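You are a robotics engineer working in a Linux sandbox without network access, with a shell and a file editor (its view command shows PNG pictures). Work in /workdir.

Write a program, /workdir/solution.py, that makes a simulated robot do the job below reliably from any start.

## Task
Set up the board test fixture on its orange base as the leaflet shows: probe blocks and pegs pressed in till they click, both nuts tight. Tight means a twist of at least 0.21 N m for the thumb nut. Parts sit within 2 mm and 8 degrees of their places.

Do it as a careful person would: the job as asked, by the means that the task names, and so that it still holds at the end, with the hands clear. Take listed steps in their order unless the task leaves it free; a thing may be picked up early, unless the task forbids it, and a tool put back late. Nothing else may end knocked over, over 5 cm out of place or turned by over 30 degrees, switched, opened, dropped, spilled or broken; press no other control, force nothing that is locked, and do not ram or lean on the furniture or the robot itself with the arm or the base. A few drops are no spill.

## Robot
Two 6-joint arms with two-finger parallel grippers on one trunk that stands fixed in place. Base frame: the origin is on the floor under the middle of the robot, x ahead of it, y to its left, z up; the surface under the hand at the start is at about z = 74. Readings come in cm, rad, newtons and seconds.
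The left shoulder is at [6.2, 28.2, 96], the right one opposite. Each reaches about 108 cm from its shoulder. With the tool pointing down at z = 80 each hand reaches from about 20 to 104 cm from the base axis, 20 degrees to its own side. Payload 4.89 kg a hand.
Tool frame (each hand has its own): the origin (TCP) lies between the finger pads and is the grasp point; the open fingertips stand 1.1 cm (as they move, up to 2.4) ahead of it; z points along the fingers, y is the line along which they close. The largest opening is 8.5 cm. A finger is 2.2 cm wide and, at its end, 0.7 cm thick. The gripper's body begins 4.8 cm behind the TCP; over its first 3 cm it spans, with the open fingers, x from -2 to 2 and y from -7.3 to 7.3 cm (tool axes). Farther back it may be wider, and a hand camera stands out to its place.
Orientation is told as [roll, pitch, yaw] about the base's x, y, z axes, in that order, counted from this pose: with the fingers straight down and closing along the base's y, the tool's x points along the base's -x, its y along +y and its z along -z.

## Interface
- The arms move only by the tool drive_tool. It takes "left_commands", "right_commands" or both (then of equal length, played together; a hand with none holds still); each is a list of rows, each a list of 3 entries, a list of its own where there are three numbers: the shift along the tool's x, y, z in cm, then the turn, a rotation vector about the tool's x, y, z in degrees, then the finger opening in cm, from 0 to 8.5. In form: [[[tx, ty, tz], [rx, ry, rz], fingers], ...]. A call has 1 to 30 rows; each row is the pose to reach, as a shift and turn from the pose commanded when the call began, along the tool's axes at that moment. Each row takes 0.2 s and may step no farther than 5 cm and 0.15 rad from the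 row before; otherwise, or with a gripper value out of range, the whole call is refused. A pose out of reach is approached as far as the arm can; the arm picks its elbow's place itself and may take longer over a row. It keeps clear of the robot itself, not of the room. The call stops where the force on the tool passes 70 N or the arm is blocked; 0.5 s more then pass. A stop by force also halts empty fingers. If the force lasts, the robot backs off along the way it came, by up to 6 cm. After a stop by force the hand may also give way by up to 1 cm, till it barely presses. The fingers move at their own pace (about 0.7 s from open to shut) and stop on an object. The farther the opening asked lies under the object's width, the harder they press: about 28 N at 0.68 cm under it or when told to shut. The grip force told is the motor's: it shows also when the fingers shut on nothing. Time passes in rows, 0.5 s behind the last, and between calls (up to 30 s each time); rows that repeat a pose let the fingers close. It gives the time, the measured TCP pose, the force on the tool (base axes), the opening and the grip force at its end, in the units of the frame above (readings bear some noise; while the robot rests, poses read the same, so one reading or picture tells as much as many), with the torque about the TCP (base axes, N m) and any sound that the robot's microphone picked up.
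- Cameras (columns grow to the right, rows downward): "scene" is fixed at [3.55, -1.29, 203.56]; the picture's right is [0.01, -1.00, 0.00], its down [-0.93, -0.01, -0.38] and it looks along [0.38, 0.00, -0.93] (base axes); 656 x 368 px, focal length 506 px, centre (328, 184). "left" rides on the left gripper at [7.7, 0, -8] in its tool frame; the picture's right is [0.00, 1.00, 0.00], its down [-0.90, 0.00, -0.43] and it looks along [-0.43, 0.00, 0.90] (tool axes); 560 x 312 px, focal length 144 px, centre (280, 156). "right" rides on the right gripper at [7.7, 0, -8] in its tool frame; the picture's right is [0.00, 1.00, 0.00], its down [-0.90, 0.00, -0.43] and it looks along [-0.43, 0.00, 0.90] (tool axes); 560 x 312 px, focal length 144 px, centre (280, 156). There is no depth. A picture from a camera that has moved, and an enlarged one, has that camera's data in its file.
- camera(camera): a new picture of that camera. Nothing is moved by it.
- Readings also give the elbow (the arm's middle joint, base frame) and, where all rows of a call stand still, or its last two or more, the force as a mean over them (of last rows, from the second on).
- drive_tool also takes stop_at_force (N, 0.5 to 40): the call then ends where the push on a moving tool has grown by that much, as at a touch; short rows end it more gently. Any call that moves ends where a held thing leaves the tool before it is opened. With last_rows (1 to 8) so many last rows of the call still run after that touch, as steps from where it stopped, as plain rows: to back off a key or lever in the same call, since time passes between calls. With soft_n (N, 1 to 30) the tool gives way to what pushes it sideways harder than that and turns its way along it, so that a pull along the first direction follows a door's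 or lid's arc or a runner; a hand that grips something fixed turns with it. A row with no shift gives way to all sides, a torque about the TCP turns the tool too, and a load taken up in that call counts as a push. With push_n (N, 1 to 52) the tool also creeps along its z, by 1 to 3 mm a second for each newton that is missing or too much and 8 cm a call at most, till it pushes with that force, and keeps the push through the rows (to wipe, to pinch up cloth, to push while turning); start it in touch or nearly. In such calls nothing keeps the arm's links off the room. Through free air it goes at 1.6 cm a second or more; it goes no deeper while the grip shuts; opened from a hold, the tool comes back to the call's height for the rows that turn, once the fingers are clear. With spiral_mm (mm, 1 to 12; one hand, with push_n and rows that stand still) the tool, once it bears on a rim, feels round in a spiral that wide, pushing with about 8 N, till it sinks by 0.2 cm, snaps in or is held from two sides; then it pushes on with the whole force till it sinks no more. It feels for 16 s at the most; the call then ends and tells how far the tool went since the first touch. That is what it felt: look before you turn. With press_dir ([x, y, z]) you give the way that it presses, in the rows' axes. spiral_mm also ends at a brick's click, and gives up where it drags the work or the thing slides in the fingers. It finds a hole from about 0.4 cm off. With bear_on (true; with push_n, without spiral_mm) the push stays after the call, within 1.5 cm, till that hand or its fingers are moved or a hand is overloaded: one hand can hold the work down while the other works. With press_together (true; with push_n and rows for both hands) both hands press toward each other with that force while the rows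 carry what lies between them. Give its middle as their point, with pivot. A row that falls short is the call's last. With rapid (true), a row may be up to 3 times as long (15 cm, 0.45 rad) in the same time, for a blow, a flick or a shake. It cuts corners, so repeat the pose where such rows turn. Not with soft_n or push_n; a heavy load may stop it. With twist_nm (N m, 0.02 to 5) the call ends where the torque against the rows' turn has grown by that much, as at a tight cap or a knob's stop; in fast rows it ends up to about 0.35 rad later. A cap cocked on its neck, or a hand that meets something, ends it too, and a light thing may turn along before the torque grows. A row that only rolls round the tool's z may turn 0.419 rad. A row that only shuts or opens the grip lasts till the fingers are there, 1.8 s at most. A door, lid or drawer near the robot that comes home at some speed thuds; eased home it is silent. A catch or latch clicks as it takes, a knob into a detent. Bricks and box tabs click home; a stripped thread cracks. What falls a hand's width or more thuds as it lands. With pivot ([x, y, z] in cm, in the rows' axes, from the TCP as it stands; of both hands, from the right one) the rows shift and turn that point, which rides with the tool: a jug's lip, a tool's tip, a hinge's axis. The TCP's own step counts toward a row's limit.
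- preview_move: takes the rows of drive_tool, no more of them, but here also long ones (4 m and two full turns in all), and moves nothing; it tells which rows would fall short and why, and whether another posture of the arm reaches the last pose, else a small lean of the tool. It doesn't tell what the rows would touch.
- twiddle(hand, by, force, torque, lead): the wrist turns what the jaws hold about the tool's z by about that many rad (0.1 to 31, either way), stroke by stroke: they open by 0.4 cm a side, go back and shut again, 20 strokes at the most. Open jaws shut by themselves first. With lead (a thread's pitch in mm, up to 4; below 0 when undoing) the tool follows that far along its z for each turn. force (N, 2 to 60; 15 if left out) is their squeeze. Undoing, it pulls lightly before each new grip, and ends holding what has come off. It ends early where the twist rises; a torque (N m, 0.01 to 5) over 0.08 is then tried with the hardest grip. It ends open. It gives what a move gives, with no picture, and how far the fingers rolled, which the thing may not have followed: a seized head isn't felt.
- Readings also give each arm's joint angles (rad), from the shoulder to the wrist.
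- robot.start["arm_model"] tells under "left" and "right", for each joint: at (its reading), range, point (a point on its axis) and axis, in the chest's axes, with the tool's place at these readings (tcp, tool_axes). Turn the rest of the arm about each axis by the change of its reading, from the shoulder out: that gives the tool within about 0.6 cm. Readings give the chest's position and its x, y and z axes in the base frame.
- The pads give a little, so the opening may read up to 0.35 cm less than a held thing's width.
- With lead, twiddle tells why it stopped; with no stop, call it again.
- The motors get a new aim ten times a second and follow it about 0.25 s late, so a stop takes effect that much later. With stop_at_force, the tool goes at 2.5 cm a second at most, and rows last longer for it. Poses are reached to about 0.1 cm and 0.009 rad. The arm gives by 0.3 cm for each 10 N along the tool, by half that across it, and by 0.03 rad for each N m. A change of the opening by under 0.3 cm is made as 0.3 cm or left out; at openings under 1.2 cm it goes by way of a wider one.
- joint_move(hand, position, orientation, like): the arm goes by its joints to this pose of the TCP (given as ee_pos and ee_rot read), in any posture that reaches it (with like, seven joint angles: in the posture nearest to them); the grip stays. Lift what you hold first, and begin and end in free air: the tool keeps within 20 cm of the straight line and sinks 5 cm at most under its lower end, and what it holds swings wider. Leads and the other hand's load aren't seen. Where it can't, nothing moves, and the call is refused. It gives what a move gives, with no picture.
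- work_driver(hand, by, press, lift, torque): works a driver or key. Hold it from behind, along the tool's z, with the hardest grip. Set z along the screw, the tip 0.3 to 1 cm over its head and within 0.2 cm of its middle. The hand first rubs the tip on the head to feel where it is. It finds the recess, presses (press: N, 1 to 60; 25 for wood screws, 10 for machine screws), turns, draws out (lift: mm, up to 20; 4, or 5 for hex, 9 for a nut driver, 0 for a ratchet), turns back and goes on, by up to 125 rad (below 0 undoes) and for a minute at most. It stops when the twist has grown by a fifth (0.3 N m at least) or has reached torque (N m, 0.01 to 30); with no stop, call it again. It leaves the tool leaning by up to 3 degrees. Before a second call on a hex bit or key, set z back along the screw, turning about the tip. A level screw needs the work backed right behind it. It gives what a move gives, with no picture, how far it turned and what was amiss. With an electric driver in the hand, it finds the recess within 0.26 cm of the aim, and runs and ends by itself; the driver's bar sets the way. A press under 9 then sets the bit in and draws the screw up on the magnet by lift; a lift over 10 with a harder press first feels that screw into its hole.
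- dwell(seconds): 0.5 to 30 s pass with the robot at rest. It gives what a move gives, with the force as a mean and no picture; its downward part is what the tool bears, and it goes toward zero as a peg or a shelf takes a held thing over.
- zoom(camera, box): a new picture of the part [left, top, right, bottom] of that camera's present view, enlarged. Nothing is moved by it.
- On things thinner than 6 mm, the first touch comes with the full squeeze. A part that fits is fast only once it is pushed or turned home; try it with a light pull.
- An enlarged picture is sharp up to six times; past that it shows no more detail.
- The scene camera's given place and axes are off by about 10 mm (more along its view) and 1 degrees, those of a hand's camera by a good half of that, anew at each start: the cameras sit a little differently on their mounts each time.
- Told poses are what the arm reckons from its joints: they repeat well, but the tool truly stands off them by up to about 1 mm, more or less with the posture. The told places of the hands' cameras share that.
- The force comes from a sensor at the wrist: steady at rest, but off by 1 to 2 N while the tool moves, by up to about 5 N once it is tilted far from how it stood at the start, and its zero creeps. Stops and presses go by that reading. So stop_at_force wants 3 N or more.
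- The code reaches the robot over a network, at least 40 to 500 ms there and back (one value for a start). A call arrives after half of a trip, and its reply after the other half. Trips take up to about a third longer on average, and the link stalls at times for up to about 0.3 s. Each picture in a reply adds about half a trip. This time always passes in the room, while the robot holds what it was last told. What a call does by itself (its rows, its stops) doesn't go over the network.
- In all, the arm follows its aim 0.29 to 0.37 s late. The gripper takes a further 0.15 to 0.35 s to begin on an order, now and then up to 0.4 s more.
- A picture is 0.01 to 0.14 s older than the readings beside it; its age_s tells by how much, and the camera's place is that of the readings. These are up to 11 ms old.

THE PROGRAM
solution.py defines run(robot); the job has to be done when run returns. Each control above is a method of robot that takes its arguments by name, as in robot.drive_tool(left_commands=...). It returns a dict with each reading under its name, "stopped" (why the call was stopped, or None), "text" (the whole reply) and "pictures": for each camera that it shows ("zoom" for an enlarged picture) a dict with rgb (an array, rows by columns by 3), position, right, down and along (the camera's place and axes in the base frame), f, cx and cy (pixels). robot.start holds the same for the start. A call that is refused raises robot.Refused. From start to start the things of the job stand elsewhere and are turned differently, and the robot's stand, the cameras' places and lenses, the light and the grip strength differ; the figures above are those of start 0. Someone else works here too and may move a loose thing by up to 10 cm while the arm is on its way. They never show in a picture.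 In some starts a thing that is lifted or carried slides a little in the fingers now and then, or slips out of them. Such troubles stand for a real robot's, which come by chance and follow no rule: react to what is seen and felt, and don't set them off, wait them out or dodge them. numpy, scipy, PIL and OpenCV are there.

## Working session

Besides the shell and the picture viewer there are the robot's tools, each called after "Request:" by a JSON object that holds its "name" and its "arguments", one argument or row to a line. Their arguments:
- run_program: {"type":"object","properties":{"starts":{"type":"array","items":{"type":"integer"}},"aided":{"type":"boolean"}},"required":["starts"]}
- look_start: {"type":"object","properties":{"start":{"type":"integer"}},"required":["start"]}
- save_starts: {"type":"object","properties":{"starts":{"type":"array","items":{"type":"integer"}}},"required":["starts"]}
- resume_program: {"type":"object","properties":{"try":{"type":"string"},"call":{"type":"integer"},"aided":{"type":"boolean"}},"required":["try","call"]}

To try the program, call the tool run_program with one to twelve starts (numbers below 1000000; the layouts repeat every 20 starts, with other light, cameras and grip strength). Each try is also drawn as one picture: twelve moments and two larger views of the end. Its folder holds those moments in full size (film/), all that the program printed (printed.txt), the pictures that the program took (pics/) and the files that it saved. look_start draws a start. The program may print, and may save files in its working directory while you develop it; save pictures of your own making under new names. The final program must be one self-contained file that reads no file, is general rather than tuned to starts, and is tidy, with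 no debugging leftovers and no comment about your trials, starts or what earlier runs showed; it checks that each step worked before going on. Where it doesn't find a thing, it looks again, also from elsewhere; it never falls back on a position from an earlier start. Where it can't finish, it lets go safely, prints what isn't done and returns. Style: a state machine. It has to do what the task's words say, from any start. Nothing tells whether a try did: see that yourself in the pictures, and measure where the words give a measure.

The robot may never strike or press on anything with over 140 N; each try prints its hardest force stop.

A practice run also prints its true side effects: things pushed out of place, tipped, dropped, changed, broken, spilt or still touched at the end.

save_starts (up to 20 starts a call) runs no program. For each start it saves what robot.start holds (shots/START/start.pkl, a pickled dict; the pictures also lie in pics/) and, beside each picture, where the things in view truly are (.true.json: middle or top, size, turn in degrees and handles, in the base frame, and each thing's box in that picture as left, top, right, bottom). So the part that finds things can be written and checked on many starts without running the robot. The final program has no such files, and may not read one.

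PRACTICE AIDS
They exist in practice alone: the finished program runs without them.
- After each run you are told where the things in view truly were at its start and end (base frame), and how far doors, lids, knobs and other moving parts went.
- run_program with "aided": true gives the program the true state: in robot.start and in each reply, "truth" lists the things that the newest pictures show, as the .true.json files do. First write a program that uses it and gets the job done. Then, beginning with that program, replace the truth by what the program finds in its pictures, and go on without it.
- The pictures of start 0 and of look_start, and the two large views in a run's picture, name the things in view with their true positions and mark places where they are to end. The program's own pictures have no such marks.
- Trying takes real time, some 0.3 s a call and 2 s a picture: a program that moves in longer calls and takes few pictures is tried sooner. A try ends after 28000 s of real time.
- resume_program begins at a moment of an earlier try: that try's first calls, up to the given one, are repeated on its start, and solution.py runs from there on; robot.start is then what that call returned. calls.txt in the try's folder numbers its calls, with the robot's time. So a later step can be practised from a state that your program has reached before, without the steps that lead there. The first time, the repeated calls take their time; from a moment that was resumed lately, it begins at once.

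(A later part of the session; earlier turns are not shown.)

```bash
cd /workdir && cat src/40_arm.py src/45_plan.py
```

```text
# ---------------------------------------------------------------- the arms

TRUNK = box(-9.5, 0, 20, 60, 0, 106)


class Trouble(Exception):
    """A step did not go as meant."""


def read_pose(reply, side):
    return pose(reply[side + "_ee_pos"], Rotation.from_euler("xyz", reply[side + "_ee_rot"]).as_matrix() @ FINGERS_DOWN)


class Arm:
    """One arm with its hand and camera."""

    def __init__(self, robot, side):
        start = robot.start
        self.robot, self.side, self.lens = robot, side, Lens()
        self.load = None  # the held part, at its pose in the tool frame
        self.clicks = 0
        self.inward = 1 if side == "right" else -1
        self.parking = pose((38, -50 * self.inward, 104), hand_turn(0))
        self.keep_out = [TRUNK, box(13, 51 * self.inward, 33, 30, 84, 160)]  # the second holds the other arm, parked
        model = start["arm_model"][side]
        points = np.array(model["point"], float)
        self.root = points[0] + start["chest position"]
        self.ranges = np.array(model["range"], float)[[0, 1, 3, 4, 5, 6]]
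        axis, tool_z = np.array(model["axis"][1]), np.array(model["tool_axes"][2])
        in_plane = points - np.outer(points @ axis, axis)
        self.upper, self.fore = norm(in_plane[3] - in_plane[1]), norm(in_plane[4] - in_plane[3])
        self.aside = abs((points[5] - points[0]) @ axis)
        self.ahead = abs((points[6] - points[5]) @ model["axis"][5])
        self.length = (np.array(model["tcp"]) - points[5]) @ tool_z
        self.note(start)
        self.aim, self.opening = self.T, min(self.width, 8.5)
        first = View(start["pictures"][side], self.lens)
        self.mount, self.wide = inverse(self.T) @ first.told, first

    def note(self, reply):
        side = self.side
        self.reply, self.T = reply, read_pose(reply, side)
        self.width, self.squeeze = reply[side + "_width"], reply[side + "_grasp_force"]
        self.force = np.array(reply.get(side + "_mean force", reply[side + "_wrist_force"]), float)
        self.clicks += "snap" in reply.get("text", "")

    # kinematics

    def posture(self, T):
        """The pan angle, the least room to a joint limit, and the wrist as balls; None out of reach."""
        z, s = T[:3, 2], self.inward
        wrist = T[:3, 3] - self.length * z
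        d = wrist - self.root
        away = math.hypot(d[0], d[1])
        if away < self.aside + 8:
            return None
        pan = math.atan2(d[1], d[0]) - s * math.asin(self.aside / away)
        e, n = heading(pan), heading(pan + PI / 2)
        ze, zn = z @ e, z @ n
        if abs(zn) > 0.93:
            return None
        link = unit(-z[2] * e + ze * UP)
        knee = wrist - self.ahead * link
        a, h = (knee - self.root) @ e, knee[2] - self.root[2]
        cosine = (a * a + h * h - self.upper ** 2 - self.fore ** 2) / (2 * self.upper * self.fore)
        if abs(cosine) > 0.97:
            return None
        elbow = math.acos(cosine)
        lift = math.atan2(a, h) - math.atan2(self.fore * math.sin(elbow), self.upper + self.fore * cosine)
        bend = lift + elbow + math.atan2(link[2], link @ e)
        roll = math.atan2(link @ T[:3, 1], -link @ T[:3, 0])
        angles = np.array([pan, lift, elbow, bend, math.acos(zn), roll])
        room = min((angles - self.ranges[:, 0]).min(), (self.ranges[:, 1] - angles).min())
        outer = knee - s * self.aside * n
        joint = self.root + self.upper * (math.sin(lift) * e + math.cos(lift) * UP)
        balls = [np.r_[c, 5.2] for c in (wrist, wrist - 2 * z, (wrist + knee) / 2, knee, knee - 2 * link,
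                                         (knee + outer) / 2, outer, outer - 2 * s * n)]
        balls += [np.r_[outer + k * (joint - outer), 4.5] for k in (0.2, 0.4, 0.6)]
        return pan, room, np.array(balls), roll

    def within_reach(self, T):
        """The pose, drawn back toward the shoulder as far as needed."""
        back = unit((self.root - T[:3, 3]) * (1, 1, 0))
        poses = (shifted(T, k * back) for k in range(25))
        return next((one for one in poses if self.posture(one) is not None), T)

    def unwound(self, T):
        """The pose's yaw, counted on as the last joint counts it, and its lean."""
        yaw, lean = yaw_and_lean(T[:3, :3])
        posture = self.posture(T)
        near = 0.0 if posture is None else posture[0] - posture[3]
        return near + wrap(yaw - near), lean

    def between(self, A, B, speed=1.0):
        """Poses from A to B, one for each row, that never wind the last joint past its end."""
        (yaw0, lean0), (yaw1, lean1) = self.unwound(A), self.unwound(B)
        leaning = norm(lean1 - lean0)
        roll_only = gap(A, B) < 0.01 and leaning < 0.002
        count = max(1, math.ceil(max(gap(A, B) / 4.6, (abs(yaw1 - yaw0) + leaning) / (0.4 if roll_only else 0.14))
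                                 / speed))
        return [pose(A[:3, 3] + s * (B[:3, 3] - A[:3, 3]), hand_turn(yaw0 + s * (yaw1 - yaw0), lean0 + s * (lean1 - lean0)))
                for s in np.arange(1, count + 1) / count]

    def path(self, goals, speed=1.0):
        """The rows' poses through the goals, with a pause at each corner."""
        poses = [self.aim]
        for goal in goals:
            poses += self.between(poses[-1], goal, speed) + [goal]
        return poses[1:-1]

    # motion

    def rows(self, poses, opening):
        steps = [inverse(self.aim) @ T for T in poses]
        return [[step[:3, 3].tolist(), np.degrees(turn_vector(step[:3, :3])).tolist(), float(np.clip(opening, 0, 8.5))]
                for step in steps]

    def drive(self, poses, opening=None, **options):
        """Runs through the poses; gives why the arm was stopped, or None."""
        opening = self.opening if opening is None else opening
        while poses:
            some = list(itertools.takewhile(lambda T: norm(turn_vector(self.aim[:3, :3].T @ T[:3, :3])) < 2.7, poses[:30]))
            poses = poses[len(some):]
            reply = self.robot.drive_tool(**{self.side + "_commands": self.rows(some, opening)}, **options)
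            self.note(reply)
            self.opening, self.aim = opening, some[-1]
            if reply["stopped"] or options.keys() & {"push_n", "soft_n"}:
                self.aim = self.T
            if reply["stopped"]:
                return reply["stopped"]
        return None

    def go(self, *goals, opening=None, speed=1.0):
        """Moves through free air."""
        stopped = self.drive(self.path(goals, speed), opening)
        if stopped:
            raise Trouble(f"the {self.side} arm was stopped: {stopped}")
        self.reckon()
        if gap(self.T, goals[-1]) > 1.5:
            raise Trouble(f"the {self.side} arm fell short of its aim")

    def reckon(self):
        """Draws the reckoned command toward the measured pose, which only scatters about the true command."""
        off = inverse(self.aim) @ self.T
        shift, spin = off[:3, 3], turn_vector(off[:3, :3])
        self.aim = self.aim @ pose(shift * (1 if norm(shift) > 0.15 else 0.35), turn(spin * (1 if norm(spin) > 0.01 else 0.35)))

    def settle(self, T, speed=1.0):
        """Moves to a pose and takes out what it missed it by."""
        for _ in range(3):
            self.go(T, speed=speed)
            if norm((self.T - T)[:2, 3]) < 0.06 and gap(self.T, T) < 0.1:
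                break

    def grip(self, opening):
        return self.drive([self.aim], opening)

    def lower(self, z, levels, force):
        """Goes straight down to z or till the force is met, slowly near these levels."""
        heights = [self.aim[2, 3]]
        while heights[-1] > z:
            near = min(abs(heights[-1] - 0.2 - level) for level in levels) < 0.9
            heights.append(max(z, heights[-1] - (0.13 if near else 0.45)))
        return self.drive([shifted(self.aim, (h - heights[0]) * UP) for h in heights[1:]], stop_at_force=force)

    def feel_round(self, push):
        """Presses down and feels round in a spiral for a hole."""
        self.drive([self.aim] * 2, push_n=push, spiral_mm=4, press_dir=(self.aim[:3, :3].T @ -UP).tolist())

    def twiddle(self, **options):
        self.note(self.robot.twiddle(hand=self.side, **options))
        self.aim, self.opening = self.T, min(self.width, 8.5)

    # seeing

    def camera_at(self, T):
        return T @ self.mount @ self.lens.offset

    def viewpoint(self, point, R, distance, above=0.2):
        """The tool pose with these axes from which the camera sees the point just above its middle."""
        C = R @ self.mount[:3, :3]
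        return pose(point - distance * (C @ unit((0, -above, 1))) - R @ self.mount[:3, 3], R)

    def look(self, points=None, at_load=False):
        """A picture, enlarged as far as these points allow."""
        size = self.wide.size
        zoom = 1.0
        if points is not None:
            uv = self.wide.project(np.atleast_2d(points), self.camera_at(self.T))
            low, high = np.clip(uv.min(0), 0, size), np.clip(uv.max(0), 0, size)
            zoom = min(6.0, (size / np.maximum(high - low, 1)).min())
        if zoom < 1.1:
            picture = self.robot.camera(camera=self.side)["pictures"][self.side]
        else:
            span = np.ceil(size / zoom)
            corner = np.clip(np.round((low + high - span) / 2), 0, size - span)
            window = [int(v) for v in np.r_[corner, corner + span]]
            picture = self.robot.zoom(camera=self.side, box=window)["pictures"]["zoom"]
        view = View(picture, self.lens)
        view.tool = view.told @ inverse(self.mount)
        view.screens = moved(hand_solids(self.width) + (self.load.solids if self.load and not at_load else []), view.tool)
        return view


def around(point, radius):
    """Six points that span a ball."""
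    return np.asarray(point, float) + radius * np.vstack([np.eye(3), -np.eye(3)])


def go_together(goals):
    """Moves both arms through free air at once; goals maps each arm to its pose."""
    robot = next(iter(goals)).robot
    for _ in range(4):
        paths = {arm: arm.path([goal]) for arm, goal in goals.items()}
        count = max(len(path) for path in paths.values())
        some = {arm: (path + [path[-1]] * count)[:min(count, 20)] for arm, path in paths.items()}
        reply = robot.drive_tool(**{arm.side + "_commands": arm.rows(poses, arm.opening) for arm, poses in some.items()})
        for arm, poses in some.items():
            arm.note(reply)
            arm.aim = arm.T if reply["stopped"] else poses[-1]
            arm.reckon()
        if reply["stopped"]:
            raise Trouble(f"the arms were stopped: {reply['stopped']}")
        if count <= 20:
            break

# ---------------------------------------------------------------- planning

ENOUGH, AMPLE = 0.22, 0.6  # clearances: one that will do, and one beyond which more is no better
HOVER = 3.6  # how far behind the grip the hand stops to look
LIFT = 1.6  # how far a part is drawn up slowly
ABOVE = 0.8  # how far over its seat a part is lined up


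class Seat:
    """Where a part goes. The part meets it at entry above its place, and may be let go slack above it."""

    def __init__(self, T, floor, entry=0.0, slack=0.0, final=False):
        self.T, self.floor, self.entry, self.slack, self.final = T, floor, entry, slack, final


class Grip:
    """A way to take a thing that rests at T: G is the tool's pose in the thing's frame."""

    def __init__(self, thing, T, G, width, tilt):
        self.thing, self.T, self.G, self.width, self.tilt = thing, T, G, width, tilt
        self.tool = T @ G
        self.arm, self.opening, self.room, self.cost = None, None, 0.0, 0.0

    def load(self):
        return Thing(self.thing.kind, inverse(self.G))

    def follow(self, change):
        """Goes along with a change of the thing's pose."""
        self.T, self.tool = change @ self.T, change @ self.tool


def lies(kind, T):
    return kind.is_small and tilt_of(T) > rad(25 if kind.shape is BLOCK else 35)


def righting_grips(nut):
    """Slanting grips on a nut that lies upside down, by which it can be stood on its rim."""
    for spin, (roll, side), tilt in itertools.product(angles(360, 15), ((0, 1), (PI, -1)), (rad(120), rad(135))):
        R = turn_z(roll) @ FINGERS_DOWN @ turn((0, side * tilt, 0))
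        edge = -np.sign(R[0, 0]) * R[:, 0]
        corner = np.array([max(0.0, -2.2 * edge[0] - 1.25), 0, -0.13])
        yield Grip(nut, nut.T @ flat(0, 0, 0, spin), pose(corner + 1.1 * edge - fingertip(2.8) * R[:, 2], R), 2.8, tilt)


def corner_grips(thing, T):
    """Slanting grips with a corner of the pads, by which a thing that lies can be stood up."""
    kind = thing.kind
    for (roll, width, depth), side, tilt in itertools.product(kind.grips, (1, -1), angles(150, 15)[2:]):
        down = -side * heading(roll)
        R = turn_z(roll) @ FINGERS_DOWN @ turn((0, side * tilt, 0))
        if -T[2, :3] @ down > (0.98 if kind.is_round else 0.7) * math.sin(tilt_of(T)) and -T[2, :3] @ R[:, 2] > 0.45:
            edge = R[:, 0] * (1 if R[:, 0] @ down >= 0 else -1)
            slant, depth = max(abs(tilt - PI / 2), 0.01), depth - 0.12
            along = math.copysign(1, edge[2]) * min(1.1, depth / math.tan(2 * slant))
            for shift in (0, -0.7, 0.7) if slant < 0.1 else (0,):
                corner = depth * down + (kind.waist + along + shift) * UP
                yield Grip(thing, T, pose(corner - 1.1 * edge - fingertip(width) * R[:, 2], R), width, tilt)


def pinches(thing, T):
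    """Grips from straight above on a thing that lies, for tight places."""
    spin = PI / 2 * round(math.atan2(T[2, 1], T[2, 0]) / (PI / 2))
    down = turn_onto(heading(spin), T[2, :3]) @ turn_z(spin) @ turn((0, -PI / 2, 0))
    for (z, across, width, depth), roll, shift in itertools.product(thing.kind.pinches, (0, PI), (0, -0.4, 0.4, -0.75, 0.75)):
        R = down @ turn_z(across + roll)
        yield Grip(thing, T, pose(z * UP + shift * R[:, 0] + (depth - fingertip(width)) * R[:, 2], R), width, PI + abs(shift))


def grips(thing):
    """The grips that suit how a thing rests."""
    kind = thing.kind
    if kind is NUT_KIND and tilt_of(thing.T) > rad(145):
        yield from righting_grips(thing)
        return
    for T in [thing.T @ twin for twin in kind.twins if twin is not HALF_TURN]:
        if tilt_of(T) < rad(50):
            for roll, width, _ in kind.grips:
                yield Grip(thing, T, pose((0, 0, kind.grip_z), turn_z(roll) @ FINGERS_DOWN), width, 0.0)
        if lies(kind, T):
            T = T @ pose(R=turn_z(math.atan2(T[2, 1], T[2, 0]))) if kind.is_round else T
            yield from pinches(thing, T)
            yield from corner_grips(thing, T)


class Planner:
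    """Finds grips, placings and routes that keep the hand and arm clear of what is on the bench."""

    def __init__(self, obstacles, least_room):
        self.obstacles, self.least_room, self.known = obstacles, least_room, {}

    def remembered(self, key, T, work):
        key = (key, np.round(T + 1e-4, 2).tobytes())
            self.known[key] = work()

    def room(self, T, *openings):
        """The hand's clearance at a pose; the table counts only where it is touched."""
        def work():
            balls = np.vstack([hand_balls(opening) for opening in openings])
            if lowest(T, balls) < TABLE_Z + 0.05:
                return -1.0
            return clearance(carry_balls(T, balls), self.obstacles, AMPLE)
        return self.remembered(openings, T, work)

    def ease(self, arm, T):
        """The room to the nearest joint limit; below 0 where the arm can't be there."""
        def work():
            posture = arm.posture(T)
            if posture is None or clearance(posture[2], self.obstacles + arm.keep_out + [TABLE], 1.0) < 0.5:
                return -1.0
            return posture[1] - 0.05
        return self.remembered(arm.side, T, work)

    def strain(self, arm, T, rise):
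        """The cost of working at a pose and of rising from it; infinite where the arm can't."""
        ease = min(self.ease(arm, T), self.ease(arm, shifted(T, rise * UP)))
        return math.inf if ease < 0 else 2 * max(0.0, 0.35 - ease)

    def clear(self, poses, balls, margin):
        return all(lowest(T, balls) > TABLE_Z + margin and clearance(carry_balls(T, balls), self.obstacles, margin) >= margin
                   for T in poses)

    def route(self, arm, start, goal, balls):
        """Corners of the lowest clear way up, across and down; None if there is none.

        A stretched arm draws back as it rises. Failing all else, the way may begin where the arm is cramped.
        """
        way_out = None
        for z in max(start[2, 3], goal[2, 3]) + np.r_[0:9:1.0, 9:30:3.0]:
            ends = [arm.within_reach(shifted(T, (z - T[2, 3]) * UP)) for T in (start, goal)]
            poses = [ends[0]] + arm.between(*ends, speed=0.4)
            slants = [T for foot, end in zip((start, goal), ends) if norm((end - foot)[:2, 3]) > 0.1
                      for T in arm.between(foot, end, 0.2)]
            if self.clear(poses, balls, 1.0) and self.clear(slants, balls, 0.3):
                corners = [T for T, end in zip(ends, (start, goal)) if gap(T, end) > 0.05] + [goal]
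                cramped = [self.ease(arm, T) < -0.03 for T in poses[::-2]]
                if not any(cramped):
                    return corners
                if way_out is None and cramped == sorted(cramped) and not cramped[0] and self.ease(arm, start) < 0:
                    way_out = corners
        return way_out

    def picks(self, thing, arms, tilts=None):
        """The grips that an arm can take, the best first; with tilts, only those at one of them."""
        found = []
        for grip in grips(thing):
            if tilts is not None and not np.isclose(grip.tilt, tilts).any():
                continue
            hover = grip.tool @ raised(-HOVER)
            for play in (2.2, 1.2, 0.8)[grip.width < 4:]:
                room = min(self.room(grip.tool, grip.width + play, grip.width), self.room(hover, grip.width + play))
                if room > AMPLE / 2:
                    break
            if room < self.least_room:
                continue
            for arm in arms:
                taken = copy.copy(grip)
                taken.arm, taken.opening, taken.room = arm, grip.width + play, room
                taken.cost = (4 * (AMPLE - room) + 0.6 * (play < 1) + 0.3 * (grip.tool[2, 0] < -0.1)
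                              + self.strain(arm, grip.tool, 9) + self.strain(arm, hover, 0) + 0.005 * gap(arm.T, grip.tool)
                              + 0.1 * abs(arm.unwound(grip.tool)[0] - arm.unwound(arm.T)[0]))
                if taken.cost < math.inf:
                    found.append(taken)
        return sorted(found, key=lambda one: one.cost)

    def placings(self, arm, start, load, width, seats):
        """For a part held at load: cost, seat, the tool's pose with the part home, and how far short it stays."""
        kind, G = load.kind, inverse(load.T)
        ways = [pose(R=turn_z(a)) for a in angles(360, 15)] if kind.is_round else kind.twins
        fingers, found = hand_balls(width), []
        for seat in seats:
            for way in ways if tilt_of(seat.T) < 0.1 else [np.eye(4)]:
                tool = seat.T @ way @ G
                short = max(0.0, seat.floor + 0.12 - lowest(tool, fingers))
                low = shifted(tool, short * UP)
                if short <= seat.slack + 1e-6 and tool[2, 2] < -0.45:
                    cost = max(self.strain(arm, low, seat.entry + 3), self.strain(arm, low @ raised(-HOVER), 3))
                    room = self.room(low, width, width + 0.8) if cost < math.inf else -1.0
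                    if room > self.least_room:
                        cost += 4 * (AMPLE - room) + 0.1 * abs(arm.unwound(tool)[0] - arm.unwound(start)[0])
                        found.append((cost + 0.3 * (tool[2, 0] < -0.1), seat, tool, short))
        return sorted(found, key=lambda one: one[0])

    def transfers(self, picks, seats):
        """Each grip with its best placing, the cheapest first."""
        found = []
        for grip in picks:
            awkward = 1.5 * abs(grip.tilt - PI / 4) if grip.tilt else 0.0
            if len(found) < 6 or grip.cost + awkward < found[5][0]:
                for placing in self.placings(grip.arm, grip.tool, grip.load(), grip.width, seats)[:1]:
                    found = sorted(found + [(grip.cost + awkward + placing[0], grip, placing)], key=lambda one: one[0])
        return found

    def first_with_route(self, transfers):
        for cost, grip, (_, seat, tool, _) in transfers:
            balls = np.vstack([hand_balls(grip.width), grip.load().balls()])
            if self.route(grip.arm, shifted(grip.tool, LIFT * UP), shifted(tool, (seat.entry + ABOVE) * UP), balls):
                return cost, grip, seat
        return None
```

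```bash
cd /workdir && cat src/20_vision.py dev.py edit.py t80.py t70.py; cat summ.sh story.sh
```

```text
# ---------------------------------------------------------------- pictures and fitting

def sample(image, uv):
    """Bilinear values of an image at pixel places of any array shape."""
    flat_uv = np.clip(uv.reshape(-1, 2) - 0.5, -9999, 9999).astype(np.float32)
    count = len(flat_uv)
    grid = np.zeros((count // 1024 + 1, 1024, 2), np.float32)
    grid.reshape(-1, 2)[:count] = flat_uv
    values = cv2.remap(image, grid, None, cv2.INTER_LINEAR, borderMode=cv2.BORDER_CONSTANT)
    return values.reshape((-1,) + image.shape[2:])[:count].reshape(uv.shape[:-1] + image.shape[2:])


class Lens:
    """What is learnt about one camera: how it truly sits on its mount, and its colour cast."""

    def __init__(self):
        self.offset, self.base_views = np.eye(4), []
        self.gains = np.ones(3, np.float32)


class View:
    """One picture with its camera's place; screens are the fingers that stand in it."""

    def __init__(self, picture, lens, screens=()):
        self.rgb, self.lens, self.screens = np.asarray(picture["rgb"]), lens, list(screens)
        u, _, vt = np.linalg.svd(np.array([picture["right"], picture["down"], picture["along"]], float).T)
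        self.told = pose(picture["position"], u @ vt)
        self.f, self.centre = float(picture["f"]), np.array([picture["cx"], picture["cy"]], float)
        self.size = np.array(self.rgb.shape[1::-1])
        self.tensors, self.smooth = {}, None

    @property
    def T(self):
        return self.told @ self.lens.offset

    @property
    def eye(self):
        return self.T[:3, 3]

    def image(self):
        """The picture without its colour cast, scaled so that the bench is about 1."""
        if self.smooth is None:
            self.smooth = cv2.GaussianBlur(self.rgb.astype(np.float32), (0, 0), 0.7) / 120
        return self.smooth * self.lens.gains

    def project(self, points, T=None):
        T = self.T if T is None else T
        q = (points - T[:3, 3]) @ T[:3, :3]
        return q[..., :2] / np.maximum(q[..., 2:], 1e-3) * self.f + self.centre

    def ray(self, uv):
        uv = (np.asarray(uv, float) - self.centre) / self.f
        return np.concatenate([uv, np.ones(uv.shape[:-1] + (1,))], -1) @ self.T[:3, :3].T

    def on_level(self, uv, z):
        d = self.ray(uv)
        return self.eye + d * ((z - self.eye[2]) / d[..., 2:])

    def scale(self, point):
        """Pixels for one cm at a point."""
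        T = self.T
        return self.f / max((point - T[:3, 3]) @ T[:3, 2], 1.0)

    def shows(self, points, solids=(), margin=2):
        points = np.atleast_2d(points)
        uv, eye = self.project(points), self.eye
        seen = ((uv > margin) & (uv < self.size - margin)).all(-1)
        for solid in itertools.chain(self.screens, solids):
            if seen.any():
                seen &= ~solid.hides(points, eye)
        return seen

    def colours(self, points):
        return sample(self.image(), self.project(points))

    def glares(self, points):
        return sample(self.rgb, self.project(points)).max(-1) > 248

    def outline(self, shape, T, solids=()):
        """World points and tangents of the shape's edges that show in this picture."""
        edges = shape.outline(carry(inverse(T), self.eye))
        points, tangents = carry(T, edges[:, :3]), edges[:, 3:] @ T[:3, :3].T
        seen = self.shows(points, solids, 4) if len(points) else np.zeros(0, bool)
        return points[seen], tangents[seen]

    def normals(self, points, tangents):
        uv = self.project(points)
        t = unit(self.project(points + 0.01 * tangents) - uv)
        return uv, np.stack([t[..., 1], -t[..., 0]], -1)

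    def edge_strength(self, uv, n, blur):
        """From 0 to 1: how well an edge with these normals shows at these pixels."""
        blur = max(1, round(blur * 2)) / 2
        if blur not in self.tensors:
            image = cv2.GaussianBlur(np.sqrt(self.image() + 0.02), (0, 0), blur)
            gain = math.hypot(blur, 1.2) * 2.5 / 8
            gx, gy = (cv2.Sobel(image, cv2.CV_32F, k, 1 - k) * gain for k in (1, 0))
            self.tensors[blur] = np.stack([(gx * gx).mean(2), (gx * gy).mean(2), (gy * gy).mean(2)], -1)
        t = sample(self.tensors[blur], uv)
        across = t[..., 0] * n[..., 0] ** 2 + 2 * t[..., 1] * n[..., 0] * n[..., 1] + t[..., 2] * n[..., 1] ** 2
        step = np.sqrt(np.maximum(across - 2 * (t[..., 0] + t[..., 2] - across), 0))
        return step / (step + 0.08)

    def find_edges(self, points, tangents, reach):
        """For each model point the picture's edge within reach (pixels): place, normal, weight."""
        uv, n = self.normals(points, tangents)
        s = np.arange(-reach - 1.5, reach + 1.6, 0.5)
        along = np.stack([-n[:, 1], n[:, 0]], -1)
        grid = uv[:, None] + s[None, :, None] * n[:, None]
        image = self.image()
        profile = sum(sample(image, grid + k * along[:, None]) for k in (-1.5, 0, 1.5)) / 3
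        step, s = norm(profile[:, 4:] - profile[:, :-4], axis=2), s[2:-2]
        peak = (step[:, 1:-1] >= step[:, :-2]) & (step[:, 1:-1] > step[:, 2:])
        worth = np.where(peak, np.sqrt(step[:, 1:-1]) * (1 - 0.5 * (s[1:-1] / (reach + 1)) ** 2), 0)
        k, rows = worth.argmax(1) + 1, np.arange(len(uv))
        a, b, c = step[rows, k - 1], step[rows, k], step[rows, k + 1]
        offset = s[k] + 0.25 * np.clip((a - c) / np.minimum(a - 2 * b + c, -1e-6), -1, 1)
        inside = ((grid[:, [0, -1]] > 1) & (grid[:, [0, -1]] < self.size - 1)).all((1, 2))
        weight = np.clip((b - 0.04) / 0.15, 0, 1) * (worth.max(1) > 0) * inside
        return uv + offset[:, None] * n, n, weight


def snap(view, shape, T, radius, solids=(), normal=UP):
    """The pose, slid by up to radius in the plane with this normal, where the edges show best."""
    points, tangents = view.outline(shape, T, solids)
    if len(points) < 8:
        return T
    keep = slice(None, None, len(points) // 120 + 1)
    uv, n = view.normals(points[keep], tangents[keep])
    middle = points.mean(0)
    reach = radius * view.scale(middle)
    step = max(1.0, reach / 16)
    s = np.arange(-round(reach / step), round(reach / step) + 1) * step
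    shifts = np.stack(np.meshgrid(s, s), -1).reshape(-1, 2)
    score = view.edge_strength(uv + shifts[:, None], n, 0.6 * step + 0.4).mean(1)
    ray = view.ray(view.project(middle) + shifts[np.argmax(score - 0.02 * norm(shifts, axis=1) / reach)])
    return shifted(T, view.eye + ray * ((middle - view.eye) @ normal) / (ray @ normal) - middle)


ANY_WAY = (3, 3, 3, 0.5, 0.5, 0.5)
ON_LEVEL = (3, 3, 0, 0, 0, 0.5)
SLID = (1, 1, 0, 0, 0, 0.3)


def fit(views, shape, T, freedom, solids=(), reaches=(0.25, 0.12, 0.06, 0.04), axes=np.eye(3)):
    """Fits a pose to the pictures' edges; gives it with the share of the edges that agree.

    Freedom tells how far the pose may be off along and about the axes; 0 fixes that way.
    """
    freedom, total, share = np.array(freedom, float), np.zeros(6), 0.0
    free = freedom > 0
    for reach in reaches:
        found = []
        for view in views:
            points, tangents = view.outline(shape, T, solids)
            if len(points) >= 6:
                pixels = max(2.0, reach * view.scale(points.mean(0)))
                found.append((view, carry(inverse(T), points), pixels) + view.find_edges(points, tangents, pixels))
        if not found:
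            return T, 0.0
        for _ in range(4):
            rows, misses, weights, agree = [], [], [], []
            for view, own, pixels, uv, n, weight in found:
                C, points = view.T, carry(T, own)
                q = (points - C[:3, 3]) @ C[:3, :3]
                miss = ((q[:, :2] / q[:, 2:] * view.f + view.centre - uv) * n).sum(1)
                g = (np.c_[n, -(n * q[:, :2]).sum(1) / q[:, 2]] * view.f / q[:, 2:]) @ C[:3, :3].T
                rows.append(np.c_[g @ axes, np.cross(points - T[:3, 3], g) @ axes])
                misses.append(miss)
                weights.append(weight / (1 + (miss / (0.3 * pixels)) ** 2) ** 2 * min(1.0, 30 / len(miss)))
                agree.append((weight > 0.1) & (np.abs(miss) < max(1.0, 0.03 * view.f / q[:, 2].mean())))
            J, miss, w = np.vstack(rows)[:, free], np.concatenate(misses), np.concatenate(weights)
            prior = 1 / freedom[free] ** 2
            step = np.zeros(6)
            step[free] = -np.linalg.solve(J.T @ (J * w[:, None]) + np.diag(prior), J.T @ (w * miss) + prior * total[free])
            total += step
            T = pose(T[:3, 3] + axes @ step[:3], turn(axes @ step[3:]) @ T[:3, :3])
            share = float(np.concatenate(agree).mean())
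    return T, share


def calibrate(views, base):
    """Finds how a hand camera sits on its mount from its views of the base; gives the base's pose or None."""
    lens = views[0].lens

    def unpack(x):
        return pose(x[:3], turn(x[3:6])), flat(x[6], x[7], TABLE_Z + BASE_HEIGHT, x[8])

    def misses(x):
        offset, T = unpack(x)
        edges = [((view.project(carry(T, own), view.told @ offset) - uv) * n).sum(1) * weight
                 for view, own, uv, n, weight in found]
        return np.concatenate(edges + [x[:3], x[3:6] / 0.01])

    x = np.r_[np.zeros(6), base[:2, 3], yaw_of(base)]
    for radius, reaches in ((2.0, (0.6, 0.45, 0.3, 0.2)), (1.0, (0.3, 0.2)), (0.4, (0.2,))):
        found = []
        for view in views:
            T = snap(view, BASE, base, radius)
            T, _ = fit([view], BASE, T, (3, 3, 2, 0.02, 0.02, 0.1), reaches=reaches)
            T, share = fit([view], BASE, T, (1, 1, 1, 0.1, 0.1, 0.1))
            points, tangents = view.outline(BASE, T)
            if share > 0.6 and len(points) > 120 and gap(T, base) < 2 * radius:
                found.append((view, carry(inverse(T), points)) + view.find_edges(points, tangents, 2.0))
        if len(found) < 2:
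            return None
        best = least_squares(misses, x, loss="soft_l1", f_scale=0.5)
        x = best.x
        lens.offset, base = unpack(x)
    yaws = [yaw_and_lean(view.tool[:3, :3])[0] for view, *_ in found]
    return base if len(found) >= 4 and np.ptp(yaws) > 1.1 and np.median(np.abs(best.fun)) < 1.0 else None


import pickle, builtins, os, time, traceback
OUT = open("log.txt", "w")
np.set_printoptions(precision=2, suppress=True, linewidth=200)
def say(*a): builtins.print(*a, file=OUT, flush=True)
def P(T): return f"{T[:3,3]} yaw {np.degrees(yaw_of(T)):.1f} tilt {np.degrees(tilt_of(T)):.1f}"
LOG, CALLS, NOW = [], [], dict(state='', job=None, n=0, clock=0.0, limit=(1500, 2600))
SKIP = ('left', 'right', 'chest', 'clock')
class Proxy:
    def __init__(self, robot):
        self._r = robot; self.start = robot.start; self.Refused = robot.Refused
    def __getattr__(self, name):
        f = getattr(self._r, name)
        def call(**kw):
            NOW['n'] += 1
            if NOW['n'] > NOW['limit'][0] or NOW['clock'] > NOW['limit'][1]: raise KeyboardInterrupt
            r = f(**kw)
            job = NOW['job']; side = job.arm.side if job else 'left'
            NOW['clock'] = r.get('clock', NOW['clock'])
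            rec = {k: v for k, v in r.items() if k not in ('pictures',)}
            rec.update(n=NOW['n'], name=name, state=NOW['state'], side=side,
                       load=(job.arm.load.kind.name, job.arm.load.T.copy()) if job and job.arm.load else None)
            CALLS.append(rec)
            if name not in ('camera', 'zoom') and side + '_ee_pos' in r:
                extra = '|'.join(l for l in r['text'].split('\n') if l and not l.startswith(SKIP) and not l.startswith('truth'))
                extra = extra.replace('the commanded pose is now the measured one', '').replace("the commanded pose now lies on the row's line, as far along as the tool got", '').replace('the force on the tool changed by as much as was asked', 'force')
                opts = {k: v for k, v in kw.items() if not k.endswith('_commands') and k != 'press_dir'}
                rows = max([len(v) for k, v in kw.items() if k.endswith('_commands')] + [0])
                say(f"      #{NOW['n']} {name} {rows} {opts or ''} t={r['clock']:.0f} {side[0]} p={np.array(r[side+'_ee_pos'])} F={np.round(r[side+'_wrist_force'],1)} Mz={r[side+'_ft_torque'][2]:.2f} w={r[side+'_width']:.2f} g={r[side+'_grasp_force']:.0f} {extra[:300]}")
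            return r
        return call
_look = Arm.look
def look(self, *a, **k):
    v = _look(self, *a, **k)
    job = NOW['job']
    LOG.append(dict(name=NOW['state'], n=NOW['n'], side=self.side, jpg=cv2.imencode('.png', v.rgb)[1], told=v.told, f=v.f, centre=v.centre, tool=v.tool,
                    width=self.width, load=(self.load.kind.name, self.load.T.copy()) if self.load else None, offset=self.lens.offset.copy(), gains=self.lens.gains.copy(),
                    step=job.steps[0].kind.name if job.steps else '', base=job.bench.base.copy() if job.bench else None,
                    fitted=[(t.kind.name, t.T.copy()) for t in job.bench.fitted] if job.bench else [],
                    loose=[(t.kind.name, t.T.copy()) for t in job.bench.loose] if job.bench else []))
    say(f"      #{NOW['n']} pic {len(LOG)-1} {self.side}")
    return v
Arm.look = look
def traced(cls, name, show):
    f = getattr(cls, name)
    def g(self, *a, **k):
        r = f(self, *a, **k)
        say('    ' + name + ': ' + show(self, r, *a))
        return r
    setattr(cls, name, g)
traced(Bench, 'refit', lambda b, r, t, v: f"{r} {t.kind.name} {P(t.T)} score {t.score:.2f}")
traced(Bench, 'misfit', lambda b, r, t, v: f"{r} {t.kind.name} {P(t.T)} score {t.score:.2f}")
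traced(Bench, 'follow_base', lambda b, r, *a: f"{r} {P(b.base)}")
traced(Bench, 'take_stock', lambda b, r, *a: ''.join(f"\n        {t.kind.name} {P(t.T)} {t.score:.2f}" for t in b.loose))
traced(Job, 'plan', lambda j, r, *a: f"{r}" + (f" {j.grip.arm.side} {j.grip.thing.kind.name} at {j.grip.thing.middle} tilt {np.degrees(j.grip.tilt):.0f} w {j.grip.width} open {j.grip.opening:.1f} cost {j.grip.cost:.2f} final {j.seat_aim.final} {j.seat_aim.T[:3,3]}" if r else ''))
def wrap_state(name):
    f = getattr(Job, name)
    def g(self):
        NOW['state'] = name; NOW['job'] = self
        say(f"== {name} [{self.steps[0].kind.name if self.steps else ''} {18-len(self.steps)}] t={NOW['clock']:.0f} cpu={time.process_time():.0f} call={NOW['n']}")
        if os.path.exists('/workdir/STOP'): raise KeyboardInterrupt
        if name == 'choose':
            SNAP[NOW['n']] = snapshot(self)
        return f(self)
    setattr(Job, name, g)
SNAP = {}
def snapshot(job):
    b = job.bench
    return dict(base=b.base, fitted=[(t.kind.name, t.T) for t in b.fitted], loose=[(t.kind.name, t.T, t.score) for t in b.loose],
                clutter=[(s.T, s.half) for s in b.tall + b.low], free=b.free_spots, rests=[(s.T, s.half) for s in b.rests], steps=len(job.steps),
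                lens=[(a.lens.offset, a.lens.gains) for a in job.arms], aims=[(a.aim, a.opening) for a in job.arms], chart=b.chart.low)
for _s in State:
    if _s is not State.DONE: wrap_state(_s.name.lower())
import sys
def _tell(self, text):
    say('!! ' + text)
    e = sys.exc_info()[1]
    if e is not None and not isinstance(e, Trouble): say(traceback.format_exc())
Job.tell = _tell
KINDS = {k.name: k for k in [BASE_KIND, TRAY_KIND, PLATE_KIND, POST_KIND, BOARD_KIND, SLEEVE_KIND, BRIDGE_KIND, NUT_KIND, PEG_KIND, *BLOCK_KINDS.values()]}
def restore(robot, folder, call, s):
    snap_ = pickle.load(open(f'/workdir/runs/{folder}/snap.pkl', 'rb'))[call]
    proxy = Proxy(robot); now = robot.dwell(seconds=0.5)
    proxy.start = pickle.load(open(f'/workdir/runs/{folder}/start.pkl', 'rb'))
    job = Job(proxy)
    for a, (off, gains), (aim, op) in zip(job.arms, snap_['lens'], snap_['aims']):
        a.lens.offset, a.lens.gains = off, gains
        a.note(now); a.aim, a.opening = aim, op
    b = job.bench = Bench(pose((*(snap_["chart"] + (36, 48)), 77.2))); b.base = snap_['base']
    b.fitted = [Thing(KINDS[n], T) for n, T in snap_['fitted']]
    b.loose = [Thing(KINDS[n], T, sc) for n, T, sc in snap_['loose']]
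    b.tall, b.low = ([Solid(T, h) for T, h in snap_["clutter"] if (h[2] > LOW_CLUTTER) == k] for k in (True, False)); b.free_spots = snap_["free"]; b.rests = [Solid(T, h) for T, h in snap_.get("rests", [])]
    job.steps = job.steps[len(job.steps) - snap_['steps']:]; job.surveys = 1
    NOW['n'] = call + 1
    return job, proxy
def run(robot):
    try:
        if os.path.exists('/workdir/RESUME'):
            folder, call = open('/workdir/RESUME').read().split()[:2]
            job, proxy = restore(robot, folder, int(call), 0)
            first = State.CHOOSE
        else:
            proxy = Proxy(robot); job = Job(proxy); first = State.CALIBRATE
        pickle.dump(proxy.start, open('start.pkl', 'wb'))
        NOW['job'] = job
        if os.path.exists('/workdir/hook.py'): exec(open('/workdir/hook.py').read(), globals())
        job.run(first)
        say('END left', len(job.steps), 'clock', NOW['clock'])
    except BaseException:
        say(traceback.format_exc())
    finally:
        pickle.dump(LOG, open('log.pkl', 'wb')); pickle.dump(CALLS, open('calls.pkl', 'wb')); pickle.dump(SNAP, open('snap.pkl', 'wb'))
def sub(path, old, new, count=1):
    path='/workdir/src/'+path.replace('src/','')
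    s=open(path).read()
    assert old in s, (path, old)
    open(path,'w').write(s.replace(old,new,count))
def method(path, name, new):
    """replace a method (4-space indented def) or function by new text"""
    import re
    path='/workdir/src/'+path.replace('src/','')
    s=open(path).read()
    m=re.search(r'^( *)def '+name+r'\(', s, re.M); assert m, name
    ind=m.group(1); start=m.start()
    e=re.compile(r'\n(?=\n*(?: {0,%d}[^\s]))'%len(ind)).search(s, m.end())
    end=e.start() if e else len(s)
    while True:
        rest=s[end:].lstrip('\n')
        if s[end:end+2]=='\n\n' or not rest: break
        e=re.compile(r'\n(?=\n*(?: {0,%d}[^\s]))'%len(ind)).search(s, end+1); end=e.start() if e else len(s)
    new=new.strip('\n')
    open(path,'w').write(s[:start]+new+s[end:] if new else s[:start].rstrip('\n')+s[end:])
from ana import *
R=collections.defaultdict(list)
for d in (sorted(glob.glob('runs/024_*'))+sorted(glob.glob('runs/022_*')))[int(sys.argv[1])::2]:
    r=d.split('/')[1].lstrip('0').replace('start',''); L=pics(r); C={c['n']:c for c in calls(r)}; ref={}
    for side in ('left','right'):
        last=[p for p in L if p['side']==side][-1]; E=[]
        b0=next(q['base'] for q in L if q['base'] is not None)
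        for p in [p for p in L if p['side']==side and p['name']=='calibrate'][-6:]:
            t=[t for t in C[p['n']].get('truth',[]) if t['name']=='fixture base']
            T,s=fit([view(dict(p,offset=last['offset'],gains=last['gains']))],BASE,b0,ON_LEVEL,reaches=(.4,.25,.12,.06))
            if t: E.append(np.r_[T[:2,3]-t[0]['centre'][:2],yaw_of(T)])
        ref[side]=np.median(E,0)
    for p in L:
        if p['name']!='carry': continue
        t=[t for t in C[p['n']].get('truth',[]) if t['name']=='fixture base']
        if not t: continue
        b=bench(p); v=view(p); sol=[s for t in b.loose for s in t.solids]; sh=b.fixture()
        T,s=fit([v],sh,b.base,ON_LEVEL,sol,reaches=(.4,.25,.12,.06))
        own=Shape(sh.solids,[BASE.edges])
        T2,s2=fit([v],own,T,SLID,sol,reaches=(.2,.12,.06))
        for name,X,ss in (('joint',T,s),('own',T2,s2)):
            R[p['step'].split()[-1],name].append(np.r_[X[:2,3]-t[0]['centre'][:2]-ref[v.side][:2],np.degrees(wrap(yaw_of(X)-ref[v.side][2])),ss,len(v.outline(own,X,sol)[0])])
pickle.dump(dict(R),open(f'/tmp/r{sys.argv[1]}.pkl','wb'))
from ana import *
def job_at(run,call):
    f=folder(run); S=pickle.load(open(f+'/snap.pkl','rb')); k=max(n for n in S if n<=call); s=S[k]
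    class F: start=pickle.load(open(f+'/start.pkl','rb'))
    j=Job(F); j.tell=print
    for a,(off,g),(aim,op) in zip(j.arms,s['lens'],s['aims']): a.lens.offset,a.lens.gains=off,g; a.T=a.aim=aim; a.opening=a.width=op
    b=j.bench=Bench(pose((*(s['chart']+(36,48)),77.2))); b.base=s['base']
    b.fitted=[Thing(KINDS[n],T) for n,T in s['fitted']]; b.loose=[Thing(KINDS[n],T,sc) for n,T,sc in s['loose']]
    b.tall,b.low=([Solid(T,h) for T,h in s['clutter'] if (h[2]>LOW_CLUTTER)==q] for q in (True,False)); b.free_spots=s['free']; b.rests=[Solid(T,h) for T,h in s.get('rests',[])]
    j.steps=j.steps[len(j.steps)-s['steps']:]; return j
for d in runs/$1_*; do echo "##### $d"; grep -E '^(!!|END|Traceback|== (survey|recover|finish))|Error' $d/log.txt | cut -c1-170 | head -${2:-14}; done
# story.sh RUN_START from_call to_call : decisions only
awk -v a=$2 -v b=$3 '/^ +#[0-9]+ /{n=substr($1,2)+0} n>=a && n<=b' runs/0${1%_*}_start${1#*_}/log.txt | grep -E "^(!!|\\$\\$|    (plan|refit|misfit)|        ${4:-post})|spiral|stopped|drive_tool 1  .* g=[1-9]" | grep -v "on purpose" | sed 's/the left tool went since the first touch//; s/the right tool went since the first touch//; s/ tilt 90.0//; s/ Mz=[-0-9.]*//; s/{[^}]*}//; s/  */ /g' | cut -c1-150 | uniq
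```

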